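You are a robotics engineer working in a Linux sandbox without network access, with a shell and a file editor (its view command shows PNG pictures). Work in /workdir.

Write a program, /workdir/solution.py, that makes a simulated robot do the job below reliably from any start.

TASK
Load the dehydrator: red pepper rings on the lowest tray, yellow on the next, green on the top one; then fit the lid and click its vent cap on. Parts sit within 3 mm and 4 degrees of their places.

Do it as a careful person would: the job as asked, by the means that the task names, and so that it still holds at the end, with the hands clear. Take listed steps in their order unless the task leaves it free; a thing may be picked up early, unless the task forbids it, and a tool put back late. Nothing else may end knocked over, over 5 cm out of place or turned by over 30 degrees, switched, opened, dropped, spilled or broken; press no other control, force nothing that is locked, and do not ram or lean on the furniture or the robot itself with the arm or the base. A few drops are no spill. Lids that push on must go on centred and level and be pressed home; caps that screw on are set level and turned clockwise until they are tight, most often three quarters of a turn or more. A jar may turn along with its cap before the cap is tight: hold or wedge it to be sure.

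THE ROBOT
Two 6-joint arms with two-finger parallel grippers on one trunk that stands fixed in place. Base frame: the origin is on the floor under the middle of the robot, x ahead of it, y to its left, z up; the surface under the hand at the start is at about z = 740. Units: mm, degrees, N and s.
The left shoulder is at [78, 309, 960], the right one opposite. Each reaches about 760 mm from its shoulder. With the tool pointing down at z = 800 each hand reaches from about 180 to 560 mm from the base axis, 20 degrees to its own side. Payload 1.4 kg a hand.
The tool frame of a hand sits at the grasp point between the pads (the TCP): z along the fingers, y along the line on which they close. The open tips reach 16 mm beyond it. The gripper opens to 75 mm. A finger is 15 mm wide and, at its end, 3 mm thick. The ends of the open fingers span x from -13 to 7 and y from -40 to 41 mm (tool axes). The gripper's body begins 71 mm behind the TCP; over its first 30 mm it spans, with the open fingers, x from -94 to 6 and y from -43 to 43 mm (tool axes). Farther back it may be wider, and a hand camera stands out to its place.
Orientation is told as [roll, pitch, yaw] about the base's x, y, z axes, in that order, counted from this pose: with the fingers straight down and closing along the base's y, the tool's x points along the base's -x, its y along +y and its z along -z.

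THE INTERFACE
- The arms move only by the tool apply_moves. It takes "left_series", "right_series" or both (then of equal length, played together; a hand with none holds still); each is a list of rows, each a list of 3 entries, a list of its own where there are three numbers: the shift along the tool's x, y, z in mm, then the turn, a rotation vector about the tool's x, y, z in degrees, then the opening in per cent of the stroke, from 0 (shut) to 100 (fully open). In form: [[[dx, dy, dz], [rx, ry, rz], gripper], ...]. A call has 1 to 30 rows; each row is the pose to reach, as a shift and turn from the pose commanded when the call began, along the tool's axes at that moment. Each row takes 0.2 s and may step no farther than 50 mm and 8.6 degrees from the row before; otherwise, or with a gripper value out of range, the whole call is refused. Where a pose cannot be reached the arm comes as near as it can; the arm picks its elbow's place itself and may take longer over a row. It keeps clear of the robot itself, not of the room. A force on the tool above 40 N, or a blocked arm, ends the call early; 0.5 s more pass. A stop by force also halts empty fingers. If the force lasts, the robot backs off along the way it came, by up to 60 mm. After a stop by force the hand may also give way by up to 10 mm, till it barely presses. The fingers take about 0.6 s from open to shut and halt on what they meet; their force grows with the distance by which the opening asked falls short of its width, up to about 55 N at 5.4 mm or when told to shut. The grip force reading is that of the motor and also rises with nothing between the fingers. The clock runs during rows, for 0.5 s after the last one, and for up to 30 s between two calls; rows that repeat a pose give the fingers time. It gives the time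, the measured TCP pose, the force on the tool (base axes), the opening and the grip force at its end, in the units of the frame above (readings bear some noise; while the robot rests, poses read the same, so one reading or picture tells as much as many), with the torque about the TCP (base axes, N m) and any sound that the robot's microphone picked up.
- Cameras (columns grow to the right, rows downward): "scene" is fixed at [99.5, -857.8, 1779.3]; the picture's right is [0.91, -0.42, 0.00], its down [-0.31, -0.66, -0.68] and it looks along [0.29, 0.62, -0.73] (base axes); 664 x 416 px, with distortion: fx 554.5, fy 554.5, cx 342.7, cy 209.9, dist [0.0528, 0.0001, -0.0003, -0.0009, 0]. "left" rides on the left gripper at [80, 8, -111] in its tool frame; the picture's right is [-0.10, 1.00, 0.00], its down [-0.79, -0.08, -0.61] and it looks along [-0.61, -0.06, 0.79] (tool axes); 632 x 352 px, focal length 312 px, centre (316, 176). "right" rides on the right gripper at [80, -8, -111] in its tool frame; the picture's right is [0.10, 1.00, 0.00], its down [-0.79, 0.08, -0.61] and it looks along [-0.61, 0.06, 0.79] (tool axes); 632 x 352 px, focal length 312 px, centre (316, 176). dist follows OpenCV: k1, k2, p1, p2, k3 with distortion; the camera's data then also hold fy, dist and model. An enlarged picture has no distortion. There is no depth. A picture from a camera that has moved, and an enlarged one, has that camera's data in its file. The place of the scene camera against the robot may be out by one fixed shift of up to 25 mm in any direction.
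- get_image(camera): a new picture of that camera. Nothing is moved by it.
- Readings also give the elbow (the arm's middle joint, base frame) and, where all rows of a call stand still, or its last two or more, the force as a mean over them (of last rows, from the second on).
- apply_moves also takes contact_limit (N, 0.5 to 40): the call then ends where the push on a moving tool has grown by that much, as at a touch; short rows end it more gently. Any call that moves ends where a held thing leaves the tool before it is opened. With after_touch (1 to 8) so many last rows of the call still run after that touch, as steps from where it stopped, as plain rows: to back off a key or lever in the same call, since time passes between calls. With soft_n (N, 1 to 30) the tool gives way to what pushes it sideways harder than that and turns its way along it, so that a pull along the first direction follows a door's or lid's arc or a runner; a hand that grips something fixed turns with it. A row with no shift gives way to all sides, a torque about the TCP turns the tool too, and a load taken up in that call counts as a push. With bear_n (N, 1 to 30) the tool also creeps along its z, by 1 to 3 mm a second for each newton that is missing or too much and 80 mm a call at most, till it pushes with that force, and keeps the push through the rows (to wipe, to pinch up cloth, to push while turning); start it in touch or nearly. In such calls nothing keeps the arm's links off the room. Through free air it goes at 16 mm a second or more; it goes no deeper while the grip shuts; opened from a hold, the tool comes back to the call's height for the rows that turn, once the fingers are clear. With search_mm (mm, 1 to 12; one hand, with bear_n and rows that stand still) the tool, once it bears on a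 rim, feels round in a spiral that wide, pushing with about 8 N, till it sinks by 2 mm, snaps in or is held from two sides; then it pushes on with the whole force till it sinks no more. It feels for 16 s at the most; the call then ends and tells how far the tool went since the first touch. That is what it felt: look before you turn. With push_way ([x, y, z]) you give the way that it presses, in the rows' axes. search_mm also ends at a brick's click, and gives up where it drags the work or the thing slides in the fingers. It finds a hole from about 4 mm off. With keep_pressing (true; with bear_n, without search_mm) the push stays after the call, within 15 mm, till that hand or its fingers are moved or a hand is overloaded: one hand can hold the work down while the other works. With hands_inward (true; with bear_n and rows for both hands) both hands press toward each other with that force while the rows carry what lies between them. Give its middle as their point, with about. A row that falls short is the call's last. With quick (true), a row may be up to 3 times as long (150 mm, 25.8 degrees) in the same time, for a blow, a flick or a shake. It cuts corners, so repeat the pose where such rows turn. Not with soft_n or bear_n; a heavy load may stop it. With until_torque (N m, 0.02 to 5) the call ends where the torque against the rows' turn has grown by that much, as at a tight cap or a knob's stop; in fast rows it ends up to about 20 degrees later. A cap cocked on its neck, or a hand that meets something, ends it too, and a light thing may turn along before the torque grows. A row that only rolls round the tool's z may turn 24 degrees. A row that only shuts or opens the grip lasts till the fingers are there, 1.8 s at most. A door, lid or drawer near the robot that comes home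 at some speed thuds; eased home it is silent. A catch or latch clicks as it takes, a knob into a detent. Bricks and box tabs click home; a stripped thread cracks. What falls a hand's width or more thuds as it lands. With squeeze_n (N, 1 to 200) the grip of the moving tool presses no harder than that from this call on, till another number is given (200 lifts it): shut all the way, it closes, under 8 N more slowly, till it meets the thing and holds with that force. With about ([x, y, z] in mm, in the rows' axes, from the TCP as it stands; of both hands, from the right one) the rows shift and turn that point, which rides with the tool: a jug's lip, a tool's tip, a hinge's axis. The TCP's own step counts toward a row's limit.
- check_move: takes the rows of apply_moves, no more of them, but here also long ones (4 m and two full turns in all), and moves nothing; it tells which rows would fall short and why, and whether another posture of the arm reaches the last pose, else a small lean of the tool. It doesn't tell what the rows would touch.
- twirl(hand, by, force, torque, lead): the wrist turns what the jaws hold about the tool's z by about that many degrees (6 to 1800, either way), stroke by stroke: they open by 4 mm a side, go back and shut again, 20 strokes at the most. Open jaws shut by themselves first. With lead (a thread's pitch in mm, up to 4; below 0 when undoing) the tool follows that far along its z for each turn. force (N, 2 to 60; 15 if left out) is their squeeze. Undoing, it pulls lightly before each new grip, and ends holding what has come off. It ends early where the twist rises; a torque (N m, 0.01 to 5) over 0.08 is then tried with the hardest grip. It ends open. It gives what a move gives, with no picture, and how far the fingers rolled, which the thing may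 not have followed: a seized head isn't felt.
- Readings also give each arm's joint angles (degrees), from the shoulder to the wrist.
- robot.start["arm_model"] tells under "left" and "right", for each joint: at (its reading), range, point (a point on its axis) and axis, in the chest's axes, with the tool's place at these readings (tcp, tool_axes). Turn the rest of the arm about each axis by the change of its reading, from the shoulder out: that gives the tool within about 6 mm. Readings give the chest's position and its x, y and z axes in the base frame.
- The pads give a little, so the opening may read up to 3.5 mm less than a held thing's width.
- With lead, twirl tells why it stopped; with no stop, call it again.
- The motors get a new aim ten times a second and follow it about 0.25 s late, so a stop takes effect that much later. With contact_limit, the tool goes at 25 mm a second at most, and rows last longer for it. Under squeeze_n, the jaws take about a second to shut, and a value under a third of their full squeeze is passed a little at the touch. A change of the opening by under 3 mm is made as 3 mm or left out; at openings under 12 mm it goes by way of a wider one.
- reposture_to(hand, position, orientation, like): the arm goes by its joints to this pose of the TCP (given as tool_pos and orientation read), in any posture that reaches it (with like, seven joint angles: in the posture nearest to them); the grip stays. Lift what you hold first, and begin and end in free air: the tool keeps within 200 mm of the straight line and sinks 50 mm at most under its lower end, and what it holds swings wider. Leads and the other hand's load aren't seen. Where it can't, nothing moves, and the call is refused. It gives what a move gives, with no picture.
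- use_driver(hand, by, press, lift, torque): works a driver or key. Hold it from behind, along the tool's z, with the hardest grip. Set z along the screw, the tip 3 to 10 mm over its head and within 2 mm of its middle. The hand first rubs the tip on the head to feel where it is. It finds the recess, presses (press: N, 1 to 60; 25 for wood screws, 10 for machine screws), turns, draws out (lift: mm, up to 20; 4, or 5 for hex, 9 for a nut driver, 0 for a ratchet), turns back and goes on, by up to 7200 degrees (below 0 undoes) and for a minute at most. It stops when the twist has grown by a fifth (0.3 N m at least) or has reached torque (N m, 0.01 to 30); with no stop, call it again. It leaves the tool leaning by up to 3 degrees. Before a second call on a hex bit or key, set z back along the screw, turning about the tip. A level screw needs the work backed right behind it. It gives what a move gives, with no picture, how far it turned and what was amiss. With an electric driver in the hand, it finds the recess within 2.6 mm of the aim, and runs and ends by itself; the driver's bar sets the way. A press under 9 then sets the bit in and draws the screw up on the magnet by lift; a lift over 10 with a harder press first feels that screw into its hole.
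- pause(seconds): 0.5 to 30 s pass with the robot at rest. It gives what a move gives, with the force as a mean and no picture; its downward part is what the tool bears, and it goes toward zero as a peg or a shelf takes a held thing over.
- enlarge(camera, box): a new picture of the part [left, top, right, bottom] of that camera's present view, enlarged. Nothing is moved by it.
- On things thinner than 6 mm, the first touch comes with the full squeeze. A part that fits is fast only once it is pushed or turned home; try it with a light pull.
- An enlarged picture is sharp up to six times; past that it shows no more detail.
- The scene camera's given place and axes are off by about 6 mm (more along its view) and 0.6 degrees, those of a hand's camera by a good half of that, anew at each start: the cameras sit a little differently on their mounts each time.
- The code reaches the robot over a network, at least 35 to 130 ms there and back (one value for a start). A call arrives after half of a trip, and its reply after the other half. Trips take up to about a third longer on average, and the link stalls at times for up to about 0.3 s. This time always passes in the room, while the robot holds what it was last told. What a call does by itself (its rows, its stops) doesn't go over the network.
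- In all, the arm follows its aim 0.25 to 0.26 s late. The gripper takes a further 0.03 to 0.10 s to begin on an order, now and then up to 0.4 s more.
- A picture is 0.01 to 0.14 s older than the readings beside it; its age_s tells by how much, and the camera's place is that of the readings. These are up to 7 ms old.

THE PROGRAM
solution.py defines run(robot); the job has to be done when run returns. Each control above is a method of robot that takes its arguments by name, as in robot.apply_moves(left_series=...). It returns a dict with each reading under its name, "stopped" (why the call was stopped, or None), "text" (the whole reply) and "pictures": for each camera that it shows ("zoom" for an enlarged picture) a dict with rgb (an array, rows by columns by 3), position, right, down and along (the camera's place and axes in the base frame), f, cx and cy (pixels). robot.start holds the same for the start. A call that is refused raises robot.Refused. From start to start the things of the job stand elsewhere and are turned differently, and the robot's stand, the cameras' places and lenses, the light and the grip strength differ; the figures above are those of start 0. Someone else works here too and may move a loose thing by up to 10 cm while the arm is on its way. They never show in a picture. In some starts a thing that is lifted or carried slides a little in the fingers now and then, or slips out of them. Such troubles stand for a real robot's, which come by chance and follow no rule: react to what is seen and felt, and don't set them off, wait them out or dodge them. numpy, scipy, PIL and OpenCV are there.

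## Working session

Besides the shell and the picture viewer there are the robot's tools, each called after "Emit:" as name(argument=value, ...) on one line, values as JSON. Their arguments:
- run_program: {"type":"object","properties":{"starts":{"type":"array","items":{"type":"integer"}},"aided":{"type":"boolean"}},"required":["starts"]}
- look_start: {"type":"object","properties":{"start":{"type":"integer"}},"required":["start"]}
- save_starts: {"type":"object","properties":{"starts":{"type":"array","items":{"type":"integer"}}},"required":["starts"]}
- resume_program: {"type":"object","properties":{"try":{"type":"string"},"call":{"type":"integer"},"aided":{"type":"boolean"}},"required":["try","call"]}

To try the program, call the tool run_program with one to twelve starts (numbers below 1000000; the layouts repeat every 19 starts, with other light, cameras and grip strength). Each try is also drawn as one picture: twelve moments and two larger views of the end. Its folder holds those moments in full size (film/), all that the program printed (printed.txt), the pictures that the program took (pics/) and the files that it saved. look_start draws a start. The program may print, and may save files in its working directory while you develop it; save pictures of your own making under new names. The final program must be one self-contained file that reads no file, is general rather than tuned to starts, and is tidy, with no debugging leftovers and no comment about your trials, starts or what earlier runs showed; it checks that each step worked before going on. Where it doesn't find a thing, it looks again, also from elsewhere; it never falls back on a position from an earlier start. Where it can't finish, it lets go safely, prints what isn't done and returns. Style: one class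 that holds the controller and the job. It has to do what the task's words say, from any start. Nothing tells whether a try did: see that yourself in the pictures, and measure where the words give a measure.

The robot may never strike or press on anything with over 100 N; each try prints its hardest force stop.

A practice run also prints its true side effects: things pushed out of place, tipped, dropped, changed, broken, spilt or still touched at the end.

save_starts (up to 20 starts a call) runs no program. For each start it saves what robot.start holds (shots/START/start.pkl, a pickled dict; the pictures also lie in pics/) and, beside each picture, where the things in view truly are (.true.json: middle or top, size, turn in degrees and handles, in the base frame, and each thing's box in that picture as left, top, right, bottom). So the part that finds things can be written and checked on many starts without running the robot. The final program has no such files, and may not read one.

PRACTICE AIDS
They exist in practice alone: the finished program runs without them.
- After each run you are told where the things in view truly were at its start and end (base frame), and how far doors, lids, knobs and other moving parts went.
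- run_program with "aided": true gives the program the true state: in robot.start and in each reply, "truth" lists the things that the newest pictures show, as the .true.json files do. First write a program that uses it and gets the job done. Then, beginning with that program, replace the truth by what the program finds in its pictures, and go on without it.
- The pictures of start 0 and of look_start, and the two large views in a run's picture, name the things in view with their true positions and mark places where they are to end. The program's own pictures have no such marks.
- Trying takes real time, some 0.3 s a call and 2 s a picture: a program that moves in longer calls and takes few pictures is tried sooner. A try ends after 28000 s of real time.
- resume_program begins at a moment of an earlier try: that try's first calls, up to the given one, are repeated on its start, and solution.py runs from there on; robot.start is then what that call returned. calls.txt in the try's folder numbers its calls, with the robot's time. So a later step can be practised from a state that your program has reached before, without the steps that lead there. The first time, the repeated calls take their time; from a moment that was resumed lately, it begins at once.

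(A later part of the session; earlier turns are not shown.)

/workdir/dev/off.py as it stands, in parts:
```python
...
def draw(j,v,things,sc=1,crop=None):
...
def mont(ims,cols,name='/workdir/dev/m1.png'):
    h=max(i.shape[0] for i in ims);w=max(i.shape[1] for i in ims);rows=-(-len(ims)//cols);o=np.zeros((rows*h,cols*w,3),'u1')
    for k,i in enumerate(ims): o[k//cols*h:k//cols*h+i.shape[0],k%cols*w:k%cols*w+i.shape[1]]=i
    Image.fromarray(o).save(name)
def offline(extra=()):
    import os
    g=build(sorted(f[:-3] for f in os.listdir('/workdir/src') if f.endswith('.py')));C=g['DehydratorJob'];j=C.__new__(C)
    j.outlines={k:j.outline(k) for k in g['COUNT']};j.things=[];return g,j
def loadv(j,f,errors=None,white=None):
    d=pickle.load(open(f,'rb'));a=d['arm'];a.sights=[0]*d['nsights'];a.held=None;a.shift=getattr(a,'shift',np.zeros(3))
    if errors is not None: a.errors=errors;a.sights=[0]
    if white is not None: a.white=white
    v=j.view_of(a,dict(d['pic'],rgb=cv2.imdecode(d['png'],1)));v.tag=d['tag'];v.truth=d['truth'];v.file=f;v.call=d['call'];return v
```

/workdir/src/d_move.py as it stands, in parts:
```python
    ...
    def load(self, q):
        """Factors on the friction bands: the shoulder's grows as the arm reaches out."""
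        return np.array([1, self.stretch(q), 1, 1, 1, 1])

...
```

View /workdir/start0/pics/000_scene.png

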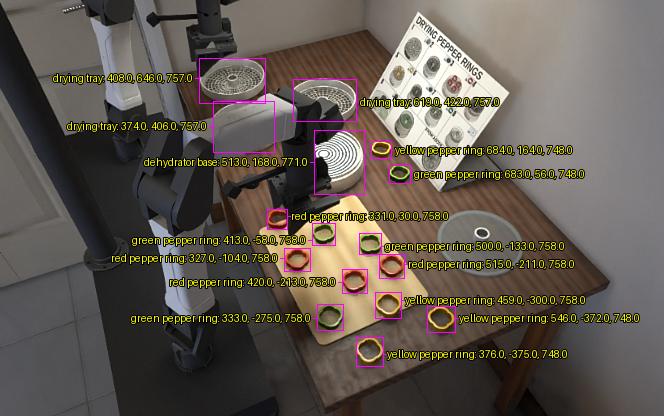

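View /workdir/dev/lay.png

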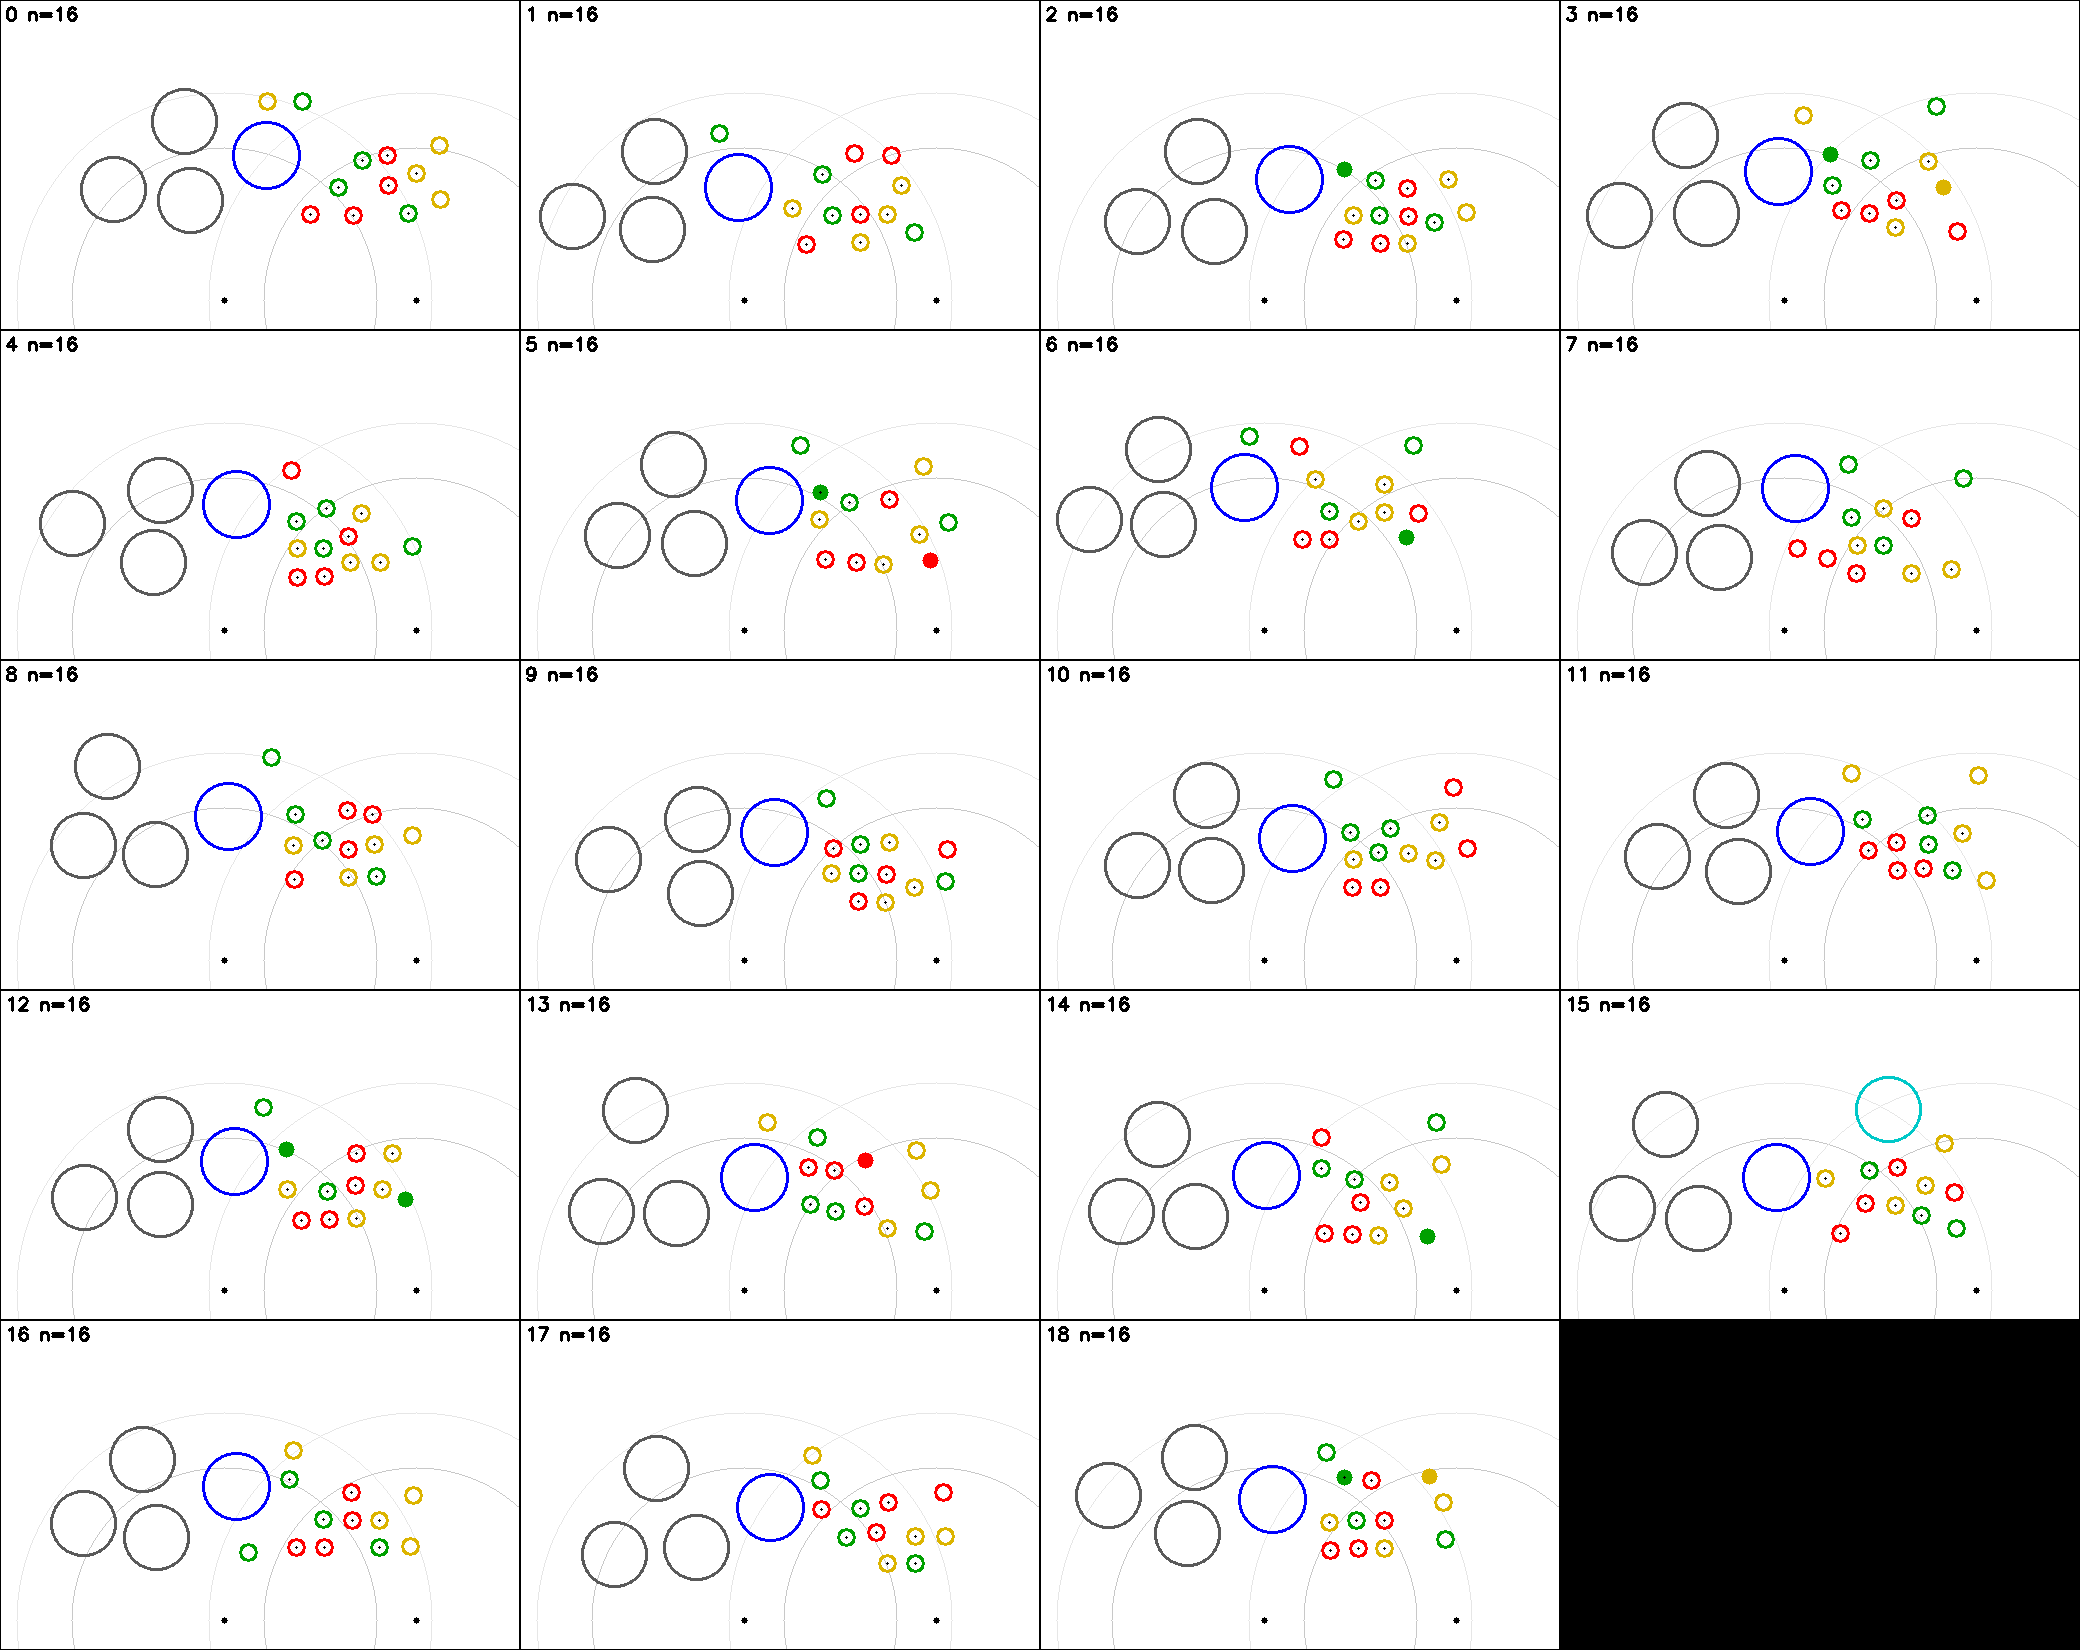

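```bash
cd /workdir && cat dev/lay.py dev/k10.py dev/k11.py; cat shots/0/pics/000_scene.true.json | head -c 2500; ls runs runs/010_start2 | head -80
```

```text
import json,glob,cv2,numpy as np
from PIL import Image
tiles=[]
for s in range(19):
    T={}
    for f in glob.glob(f'shots/{s}/pics/*.true.json'):
        for t in json.load(open(f))['things']: T[(t['name'],tuple(t['centre']))]=t
    im=np.full((330,520,3),255,'u1'); sc=.32
    P=lambda x,y:(int(320-y*sc),int(320-x*sc))
    for y in(300,-300):
        cv2.circle(im,P(60,y),3,(0,0,0),-1); cv2.circle(im,P(60,y),int(480*sc),(200,200,200),1); cv2.circle(im,P(60,y),int(650*sc),(230,230,230),1)
    for t in T.values():
        n=t['name'];c=t['centre']
        col=(255,0,0) if 'red' in n else (220,180,0) if 'yellow' in n else (0,160,0) if 'green' in n else (0,0,255) if 'base' in n else (0,200,200) if 'lid' in n else (90,90,90)
        if 'pepper' in n or 'tray' in n or 'base' in n or 'lid' in n or 'cap' in n: cv2.circle(im,P(c[0],c[1]),int(t['size'][0]/2*sc),col,2 if t['tilt']<3 else -1)
        else: cv2.putText(im,n[:12],P(c[0],c[1]),0,.4,(0,0,0))
        if 'pepper' in n and c[2]>755: cv2.circle(im,P(c[0],c[1]),1,(0,0,0),-1)
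    cv2.putText(im,str(s)+' n=%d'%len(T),(5,20),0,.6,(0,0,0),2); cv2.rectangle(im,(0,0),(519,329),(0,0,0))
    tiles.append(im)
tiles.append(tiles[0]*0)
Image.fromarray(np.vstack([np.hstack(tiles[i:i+4]) for i in range(0,20,4)])).save('dev/lay.png')
from off import *
g,j=offline();globals().update(g);E={}
for s in(2,5,13):
    F=sorted(glob.glob(f'../runs/010_start{s}/v*.pkl'));V=[loadv(j,f,np.zeros(15)) for f in F]
    for h in('left','right'):
        C=[v for v in V if v.tag=='cal' and v.arm.name==h]
        if not C: continue
        arm=C[0].arm;arm.sights=C;arm.tips=j.find_fingertips(C);j.right=arm if h=='right' else None;j.base=j.base if h=='right' else Record(pos=np.zeros(3))
        for v in C: v.arm=arm;b=j.find_base(v,np.array([460,270,802.]),220);v.target=(b.pos-v.pos)@v.rot;v.normal=b.rot[:,2]@v.rot
        w=j.adjust(arm);E[s,h]=arm.errors;print(s,h,'worst %.1f'%w,arm.errors[:6]/DEG,arm.errors[6:9],arm.errors[9:]/DEG,arm.shift)
        if h=='left':
            j.base=Record(pos=np.mean([v.pos+v.rot@v.target for v in C],0));B=np.array([t for t in C[0].truth if 'base' in t['name']][0]['centre']);print('  base err',j.base.pos-B-31*UP)
        for v in V:
            if v.arm.name==h and 'tray' in v.tag:
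                v=loadv(j,v.file,arm.errors);t=min([t for t in v.truth if 'tray' in t['name']],key=lambda t:j.gap(t['centre'],v.tcp));p=np.array(t['centre'])+17*UP
                G=np.array(list(itertools.product(np.arange(-12,13,1.5),repeat=2)));G=np.c_[G,0*G[:,0]]
                b=j.fit(v,j.best_pose(v,Record(kind='tray',pos=p,rot=np.eye(3)),G,0*G),(3,2,1.5));print('  tray',p,b.pos-p,b.rot[:2,2]/DEG,'%.2f %.2f'%(b.match,b.shown))
pickle.dump(E,open('err010.pkl','wb'))
from off import *
g,j=offline();globals().update(g);E=pickle.load(open('err010.pkl','rb'));ims=[];RES={}
G=np.array(list(itertools.product(np.arange(-18,18.1,1.5),np.arange(-18,18.1,1.5),(-5,0,5))));T=np.c_[0*G[:,:2],G[:,2]*DEG];G[:,2]=0
for s in(2,5,13):
    for f in sorted(glob.glob(f'../runs/010_start{s}/v*.pkl')):
        d=pickle.load(open(f,'rb'))
        if 'pepper' not in d['tag']: continue
        v=loadv(j,f,E[s,d['arm'].name]);t=min([t for t in v.truth if 'pepper' in t['name']],key=lambda t:j.gap(t['centre'],v.tcp));p=np.array(t['centre'])+8*UP;k=t['name'].split()[0]
        if t['tilt']>2: continue
        b=j.best_pose(v,Record(kind=k,pos=p,rot=j.turn(2,t['yaw']*DEG)),G,T);b=j.fit(v,b,(2,1.2,1,1));fl=j.fit(v,b,(1,1),Record(pos=b.pos,rot=j.level(b.rot)),(30,.1*DEG))
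        print(s,v.arm.name[0],k[0],d['tag'][0],b.pos-p,b.rot[:2,2]/DEG,'yaw %.1f'%(j.wrap(j.heading(fl.rot[:,0])-t['yaw']*DEG)/DEG),'%.2f %.2f'%(b.match,fl.match),'z %.1f'%(fl.pos-p)[2])
        if d['tag'][0]=='z' or k=='red':
            P=j.outlines[k];found,across,seen,good=j.find_edges(v,fl,P,1.2);px,ac,sc=j.edge_frame(v,fl.pos,fl.rot,P);RES.setdefault(k,[]).append(np.where(good,((found-px)*ac).sum(1)/sc,np.nan))
im=np.full((600,1460,3),255,'u1')
for i,k in enumerate(COLOURS):
    R=np.array(RES[k]);cv2.line(im,(0,100+200*i),(1460,100+200*i),(0,0,0))
    for r in R:
        for x,y in enumerate(r):
            if y==y: cv2.circle(im,(x*10+5,int(100+200*i-y*70)),2,(255,0,0) if x<72 else (0,0,255),-1)
    print(k,np.nanmedian(R.reshape(-1,2,4,18).transpose(1,3,0,2).reshape(2,18,-1),axis=2))
Image.fromarray(im).save('m1.png')
{"time_s": 0.0, "things": [{"name": "dehydrator base", "centre": [513.0, 168.0, 771.0], "size": [212.0, 212.0, 62.0], "yaw": -90.0, "tilt": 0, "foot_top_z": [740.0, 802.0], "box": [314, 130, 364, 194]}, {"name": "drying tray", "centre": [374.0, 406.0, 757.0], "size": [200.0, 200.0, 34.0], "yaw": -4.0, "tilt": 0, "foot_top_z": [740.0, 774.0], "handles": [[374.0, 406.0, 756.0]], "box": [213, 101, 274, 152]}, {"name": "red pepper ring", "centre": [420.0, -213.0, 758.0], "size": [51.0, 52.0, 16.0], "yaw": 95.0, "tilt": 0, "foot_top_z": [750.0, 766.0], "box": [342, 269, 367, 293]}, {"name": "red pepper ring", "centre": [327.0, -104.0, 758.0], "size": [51.0, 52.0, 16.0], "yaw": 25.0, "tilt": 0, "foot_top_z": [750.0, 766.0], "box": [284, 248, 310, 271]}, {"name": "red pepper ring", "centre": [515.0, -211.0, 758.0], "size": [51.0, 52.0, 16.0], "yaw": -164.0, "tilt": 0, "foot_top_z": [750.0, 766.0], "box": [379, 254, 404, 278]}, {"name": "red pepper ring",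 "centre": [331.0, 30.0, 758.0], "size": [51.0, 52.0, 16.0], "yaw": -35.0, "tilt": 0, "foot_top_z": [750.0, 766.0], "box": [267, 209, 287, 229]}, {"name": "drying tray", "centre": [408.0, 646.0, 757.0], "size": [200.0, 200.0, 34.0], "yaw": 7.0, "tilt": 0, "foot_top_z": [740.0, 774.0], "handles": [[408.0, 646.0, 756.0]], "box": [199, 58, 265, 103]}, {"name": "yellow pepper ring", "centre": [684.0, 164.0, 748.0], "size": [51.0, 51.0, 16.0], "yaw": 42.0, "tilt": 0, "foot_top_z": [740.0, 756.0], "box": [371, 141, 391, 158]}, {"name": "yellow pepper ring", "centre": [459.0, -300.0, 758.0], "size": [51.0, 51.0, 16.0], "yaw": -155.0, "tilt": 0, "foot_top_z": [750.0, 766.0], "box": [375, 292, 401, 318]}, {"name": "yellow pepper ring", "centre": [376.0, -375.0, 748.0], "size": [51.0, 51.0, 16.0], "yaw": -81.0, "tilt": 0, "foot_top_z": [740.0, 756.0], "box": [356, 337, 383, 366]}, {"name": "yellow pepper ring", "centre": [546.0, -372.0, 748.0], "size": [51.0, 51.0, 16.0], "yaw": -77.0, "tilt": 0, "foot_top_z": [740.0, 756.0], "box": [427, 306, 455, 332]}, {"name": "drying tray", "centre": [619.0, 422.0, 757.0], "size": [200.0, 200.0, 34.0], "yaw": 5.0, "tilt": 0, "foot_top_z": [740.0, 774.0], "handles": [[619.0, 422.0, 756.0]], "box": [293, 79, 356, 121]}, {"name": "green pepper ring", "centre": [683.0, 56.0, 748.0], "size": [52.0, 51.0, 16.0], "yaw": -60.0, "tilt": 0, "foot_top_z": [740.0, 756.0], "box": [389, 165, 410, 183]}, {"name": "green pepper ring", "centre": [333.0, -275.0, 758.0], "size": [52.0, 51.0, 16.0], "yaw"runs:
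002_start18
003_start15
004_start18
005_start18
006_start18
007_start0
007_start18
007_start5
008_start18
009_start15
010_start13
010_start2
010_start5
011_start13
011_start5

runs/010_start2:
calls.txt
film
film.png
log.txt
pics
printed.txt
solution.py
v001.pkl
v002.pkl
v003.pkl
v004.pkl
v005.pkl
v006.pkl
v007.pkl
v008.pkl
v009.pkl
v010.pkl
v011.pkl
v012.pkl
v013.pkl
v014.pkl
v015.pkl
v016.pkl
v017.pkl
v018.pkl
v019.pkl
v020.pkl
v021.pkl
v022.pkl
v023.pkl
v024.pkl
v025.pkl
v026.pkl
v027.pkl
v028.pkl
v029.pkl
v030.pkl
v031.pkl
v032.pkl
v033.pkl
v034.pkl
v035.pkl
v036.pkl
v037.pkl
v038.pkl
v039.pkl
v040.pkl
v041.pkl
v042.pkl
v043.pkl
v044.pkl
v045.pkl
v046.pkl
v047.pkl
v048.pkl
v049.pkl
v050.pkl
v051.pkl
v052.pkl
```

```bash
cd /workdir/dev && cat > q1.py <<'E'
from off import *
g,j=offline();globals().update(g);E=pickle.load(open('err010.pkl','rb'));ims=[]
for s,ks in((2,(1,7,19,21,40)),(5,(20,24,26,44)),(13,(21,23,45))):
    for k in ks:
        f=f'../runs/010_start{s}/v%03d.pkl'%k;d=pickle.load(open(f,'rb'));v=loadv(j,f,E[s,d['arm'].name]);im=draw(j,v,[]);cv2.putText(im,v.tag,(5,15),0,.5,(255,255,0));ims.append(im)
mont(ims,3)
E
python3 q1.py; ls ../runs/008_start18/pics ../runs/007_start18/pics | head -100
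```

```text
../runs/007_start18/pics:
000_left.json
000_left.png
000_right.json
000_right.png
000_scene.json
000_scene.png
003_left.json
003_left.png
006_left.json
006_left.png
008_left.json
008_left.png
010_left.json
010_left.png
014_left.json
014_left.png
017_left.json
017_left.png
019_left.json
019_left.png
022_left.json
022_left.png
024_left.json
024_left.png
026_left.json
026_left.png
030_left.json
030_left.png
033_left.json
033_left.png
036_left.json
036_left.png
038_left.json
038_left.png
041_left.json
041_left.png
043_left.json
043_left.png
046_left.json
046_left.png
050_left.json
050_left.png
052_left.json
052_left.png
055_left.json
055_left.png
057_left.json
057_left.png
059_left.json
059_left.png
063_left.json
063_left.png
066_left.json
066_left.png
069_left.json
069_left.png
071_left.json
071_left.png
073_left.json
073_left.png
076_left.json
076_left.png
079_left.json
079_left.png
082_left.json
082_left.png
085_left.json
085_left.png
087_left.json
087_left.png
089_left.json
089_left.png
092_left.json
092_left.png
095_left.json
095_left.png
098_left.json
098_left.png
101_left.json
101_left.png
103_left.json
103_left.png
105_left.json
105_left.png
108_left.json
108_left.png
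111_left.json
111_left.png
114_left.json
114_left.png
117_left.json
117_left.png
119_left.json
119_left.png
121_left.json
121_left.png
124_left.json
124_left.png
127_left.jsonTraceback (most recent call last):
  File "/workdir/dev/q1.py", line 5, in <module>
    f=f'../runs/010_start{s}/v%03d.pkl'%k;d=pickle.load(open(f,'rb'));v=loadv(j,f,E[s,d['arm'].name]);im=draw(j,v,[]);cv2.putText(im,v.tag,(5,15),0,.5,(255,255,0));ims.append(im)
                                                        ~~~~^^^^^^^^
FileNotFoundError: [Errno 2] No such file or directory: '../runs/010_start5/v044.pkl'
```

View /workdir/dev/m1.png

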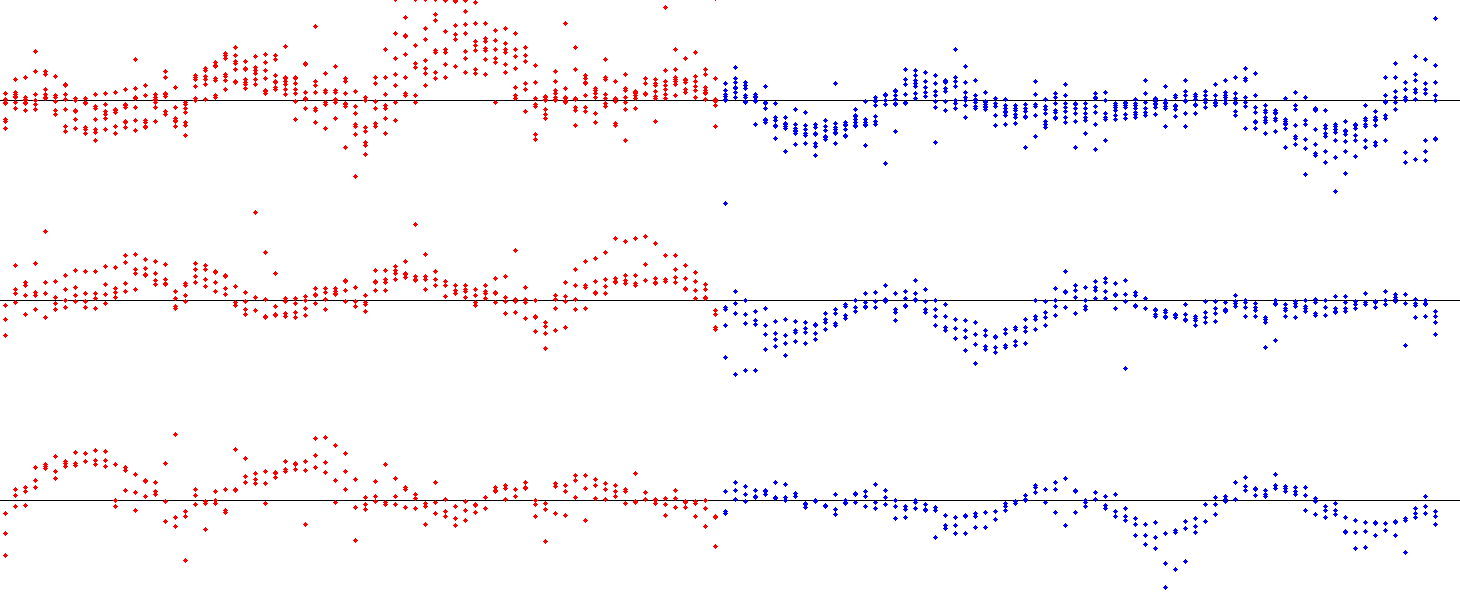

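```bash
cd /workdir/dev && sed -i 's/(20,24,26,44)/(20,24,26)/; s/(21,23,45)/(21,23,45,30)/' q1.py && python3 q1.py; ls ../runs/008_start18/pics | grep png | tr '\n' ' '
```

```text
000_left.png 000_right.png 000_scene.png 005_left.png 006_zoom.png 008_left.png 009_zoom.png 012_left.png 013_zoom.png 015_left.png 016_zoom.png 019_left.png 020_zoom.png 022_left.png 023_zoom.png 026_left.png 027_zoom.png 029_left.png 030_zoom.png 033_left.png 034_zoom.png 036_left.png 037_zoom.png 039_left.png 040_zoom.png 044_right.png 045_zoom.png 047_right.png 048_zoom.png 051_right.png 052_zoom.png 054_right.png 055_zoom.png 057_right.png 058_zoom.png Traceback (most recent call last):
  File "/workdir/dev/q1.py", line 5, in <module>
    f=f'../runs/010_start{s}/v%03d.pkl'%k;d=pickle.load(open(f,'rb'));v=loadv(j,f,E[s,d['arm'].name]);im=draw(j,v,[]);cv2.putText(im,v.tag,(5,15),0,.5,(255,255,0));ims.append(im)
                                                        ~~~~^^^^^^^^
FileNotFoundError: [Errno 2] No such file or directory: '../runs/010_start13/v023.pkl'
```

View /workdir/dev/m1.png

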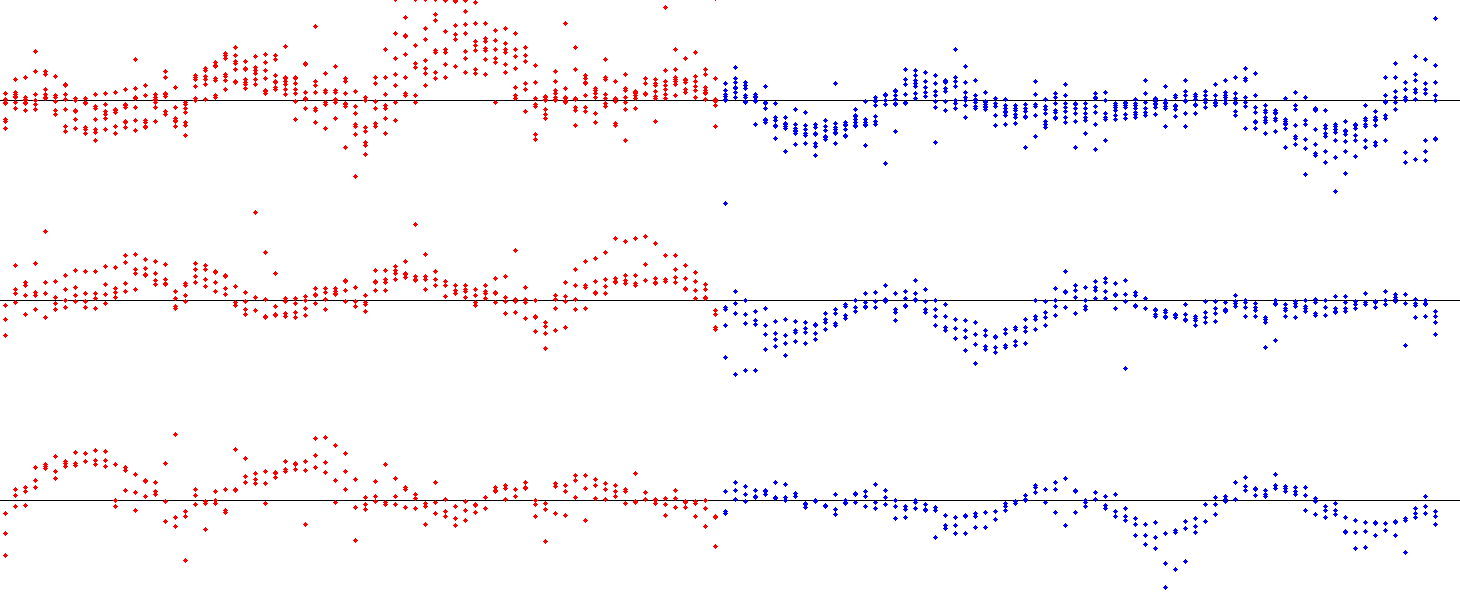

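```bash
cd /workdir/dev && sed -i 's/(13,(21,23,45,30))/(13,(20,21))/' q1.py && sed -i 's/^mont/for n in ("033_left","036_left","039_left","051_right","057_right"): ims.append(np.array(Image.open(f"..\/runs\/008_start18\/pics\/{n}.png").convert("RGB")))\nmont/' q1.py && python3 q1.py && echo ok
```

```text
ok
```

View /workdir/dev/m1.png

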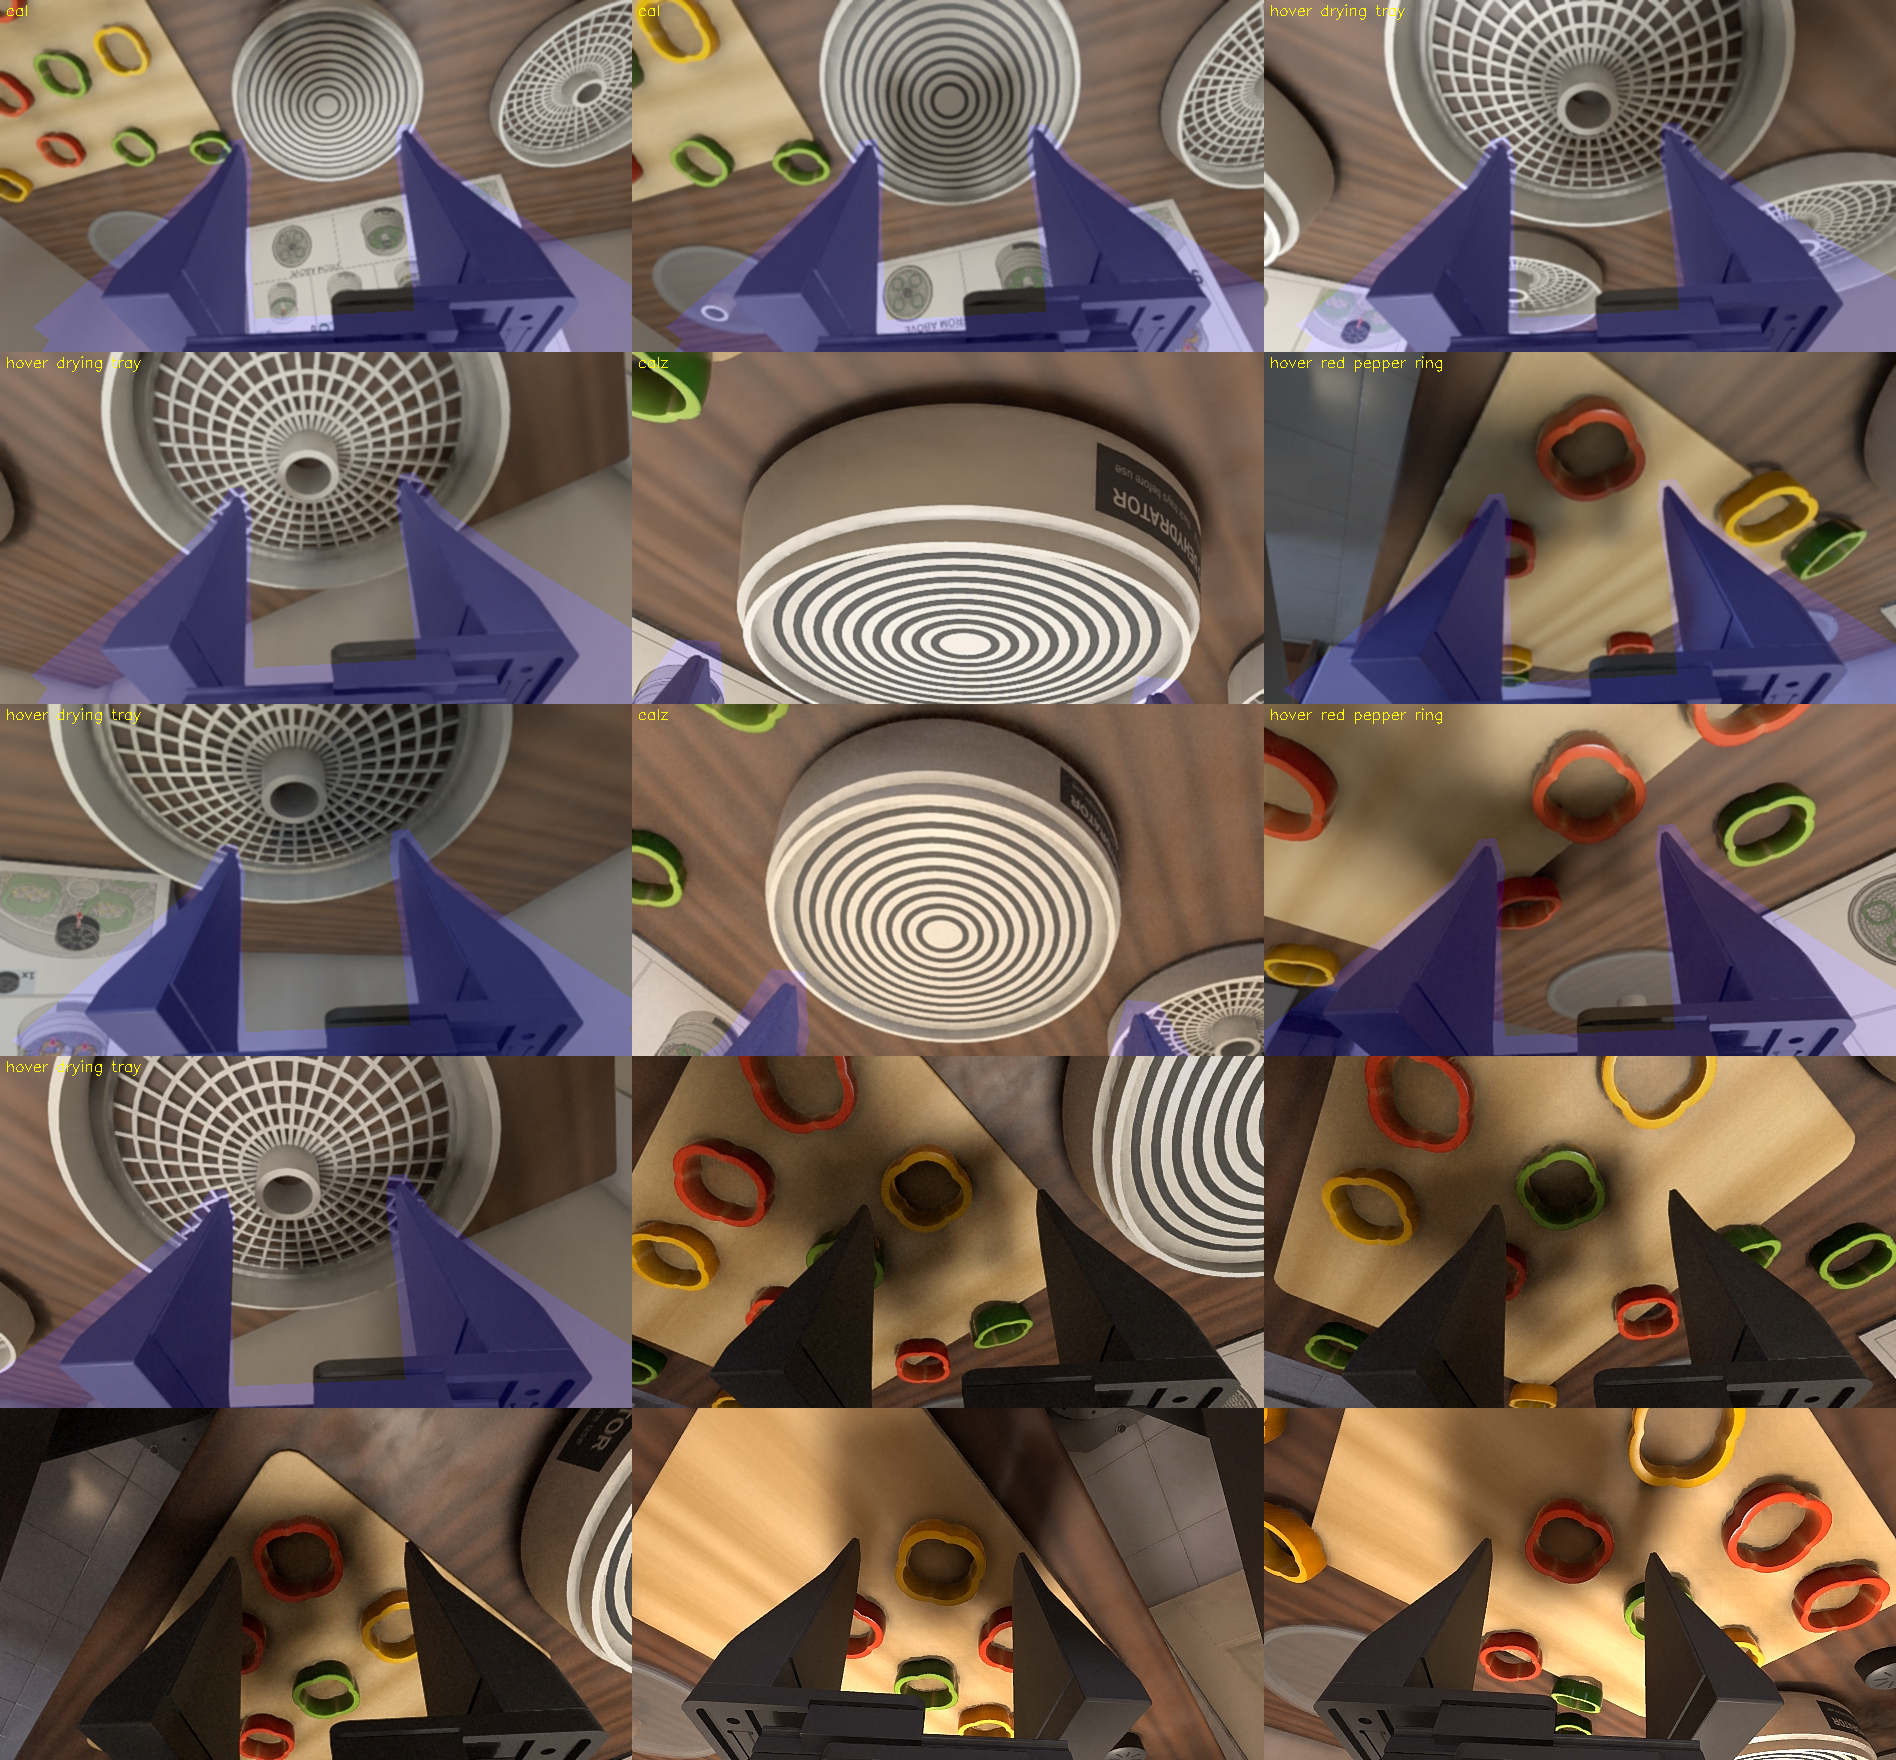

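```bash
cd /workdir && cat dev/card.py | head -40; cat dev/e6.py | head -40; head -c 2500 runs/009_start15/printed.txt; python3 - <<'E'
import json,glob
for s in range(19):
    T={}
    for f in glob.glob(f'shots/{s}/pics/*.true.json'):
        for t in json.load(open(f))['things']: T[(t['name'],tuple(t['centre']))]=t
    print(s,[t['yaw'] for t in T.values() if 'base' in t['name']],[t['yaw'] for t in T.values() if 'tray' in t['name']])
E
```

```text
import pickle,numpy as np,cv2
from scipy.optimize import least_squares
from scipy.ndimage import map_coordinates as mc
from PIL import Image
np.set_printoptions(precision=2,suppress=True,linewidth=170)
C=pickle.load(open('runs/006_start18/card_c.pkl','rb'))['pic'];D=pickle.load(open('runs/006_start18/card_d.pkl','rb'))['pic']
def ray(p,uv): uv=np.array(uv,float); return np.c_[(uv[:,0]+.5-p['cx'])/p['f'],(uv[:,1]+.5-p['cy'])/p['f'],np.ones(len(uv))]
def line(p,a,b):
    g=p['rgb'].mean(2);a=np.array(a)/1.3;b=np.array(b)/1.3;n=(b-a)[::-1]*[1,-1];n/=np.linalg.norm(n);o=[]
    s=np.linspace(-3,3,61)
    for t in np.linspace(0.05,.95,30):
        q=a+(b-a)*t+s[:,None]*n;v=mc(g,[q[:,1],q[:,0]],order=3);o.append(q[v.argmin()])
    return ray(p,o)
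L1=line(D,(930-821,180),(1449-821,59));L2=line(D,(930-821,180),(980-821,450));L3=line(D,(1449-821,59),(1515-821,350))
g=C['rgb'].mean(2);c=np.array([409,235])/1.3;o=[]
for a in np.radians(np.arange(0,360,3)):
    s=np.linspace(143,160,171);q=c+s[:,None]*[np.cos(a),np.sin(a)];v=mc(g,[q[:,1],q[:,0]],order=1);o.append(q[np.diff(cv2.GaussianBlur(v[None],(0,0),5)[0]).argmax()])
O=ray(C,o)
def plane(x,r):
    R=cv2.Rodrigues(x[:3])[0];q=r@R;return q[:,:2]/q[:,2:]*1000
def res(x):
    a,b,c_,o=[plane(x,r) for r in (L1,L2,L3,O)];d=np.linalg.norm(o-x[3:5],axis=1)
    return np.r_[a[:,1]-a[:,1].mean(),b[:,0]-b[:,0].mean(),c_[:,0]-c_[:,0].mean(),d-d.mean()]
s=least_squares(res,[0,0.3,-0.2,0,0],loss='soft_l1',f_scale=.3);x=s.x;print(x,np.std(s.fun),s.fun[::4])
r=np.linalg.norm(plane(x,O)-x[3:5],axis=1).mean();k=r/106
u,v=np.meshgrid(np.arange(-440,441)/4,np.arange(-440,441)/4)
P=np.stack([(x[3]-u*k)/1000,(x[4]-v*k)/1000,np.ones_like(u)],-1)@cv2.Rodrigues(x[:3])[0].T
im=cv2.remap(C['rgb'],(P[...,0]/P[...,2]*C['f']+C['cx']-.5).astype('f4'),(P[...,1]/P[...,2]*C['f']+C['cy']-.5).astype('f4'),cv2.INTER_CUBIC)
f=im.astype(float)+1;gr=np.clip((f[...,1]-(f[...,0]+f[...,2])/2)/f[...,1]-.12,0,1)
for sx in(-1,1):
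  for sy in(-1,1):
    m=gr*(np.hypot(u-40*sx,v-40*sy)<34);c=np.array([(m*u).sum(),(m*v).sum()])/m.sum()
    z=(u-c[0])+1j*(v-c[1]);an=np.angle(z);rr=np.abs(z)
    def rs(p):
        z=(u-p[0])+1j*(v-p[1]);z=z[m>.1];return (np.abs(z)-p[2]-p[3]*np.cos(4*(np.angle(z)-p[4])))*np.sqrt(m[m>.1])
    p=least_squares(rs,[*c,23,1,.78]).x;print(c,p[:4],np.degrees(p[4]))
for t in range(-100,101,20):
    cv2.line(im,(440+4*t,0),(440+4*t,880),(255,0,0),1);cv2.line(im,(0,440+4*t),(880,440+4*t),(255,0,0),1)
Image.fromarray(np.clip(im*1.5,0,255).astype('u1')).save('dev/m1.png')
def run(robot):
    d=Dev(robot)
    d.go('left',[330,400,1000],tool(0))
    sc=robot.start['pictures']['scene']
    P=np.array([400,-300,950.]);y=(P-sc['position']);y/=np.linalg.norm(y);z=np.array([0,0,-1.]);z=z-y*(z@y);z/=np.linalg.norm(z)
    R=np.array([np.cross(y,z),y,z]).T
    d.go('right',P,R,hold=2); d.zoom('scene','side',P+R@[0,0,-120],260,sc)
    d.go('right',P,R@rv([0,0,np.pi/2]),hold=2); d.zoom('scene','front',P+R@[0,0,-120],260,sc)
    d.go('right',[350,-300,950],tool(0))
    for spin in(0,90):
      for z in(760,800,850):
        p0,R0=d.cmd['right'];R=tool(0,0,spin);w=np.degrees(vr(R0.T@R))
        rows=[[(R0.T@(np.array([x,-150,z])-p0)).tolist(),w.tolist(),100] for x in range(330,140,-10)]
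        print(spin,z,robot.check_move(right_series=rows)['text'][:330],file=LOG)
    d.go('right',[560,-300,900],tool(0,20),g=0)
    d.go('right',[600,-330,800],tool(0,25),hold=2)
    r=d.go('right',[600,-330,720],tool(0,25),step=4,contact_limit=4);print(r['text'][:300],file=LOG)
    r=d.go('right',hold=1)
    d.cmd['right']=d.pose('right')
    r=d.go('right',d.cmd['right'][0]+[0,0,50],hold=1)
    r=d.go('right',d.cmd['right'][0]+[-50,0,50],hold=1)
    r=robot.reposture_to(hand='right',position=[450,-300,900],orientation=[0,0,0]);print(r['text'][:100],file=LOG)
    d.cmd['right']=(np.array([450,-300,900.]),DOWN)
    d.go('right',hold=1)
    d.go('right',[400,-300,950],hold=1)
    d.go('right',[450,-300,900],hold=1)
    r=d.go('right',[600,-300,900],hold=1);print(r['text'][:200],r['text'][-300:],file=LOG)
    d.go('right',[450,-300,900],hold=1)
0 [-90.0] [-4.0, 7.0, 5.0]
1 [-90.0] [3.0, -81.0, 14.0]
2 [-87.0] [3.0, 7.0, -11.0]
3 [-90.0] [2.0, 87.0, 12.0]
4 [-95.0] [5.0, 94.0, -1.0]
5 [-93.0] [5.0, 7.0, 4.0]
6 [-89.0] [0.0, 7.0, 14.0]
7 [-89.0] [1.0, 9.0, 5.0]
8 [-91.0] [0.0, 7.0, -171.0]
9 [1.0] [1.0, -93.0, 1.0]
10 [-82.0] [0.0, 7.0, 14.0]
11 [-90.0] [0.0, 4.0, 14.0]
12 [-90.0] [0.0, 5.0, 4.0]
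13 [-90.0] [4.0, 7.0, -179.0]
14 [-90.0] [0.0, 7.0, 179.0]
15 [-90.0] [-9.0, -180.0, 9.0]
16 [-89.0] [-4.0, 2.0, -4.0]
17 [-90.0] [-3.0, 67.0, -4.0]
18 [-91.0] [1.0, -80.0, 11.0]
```

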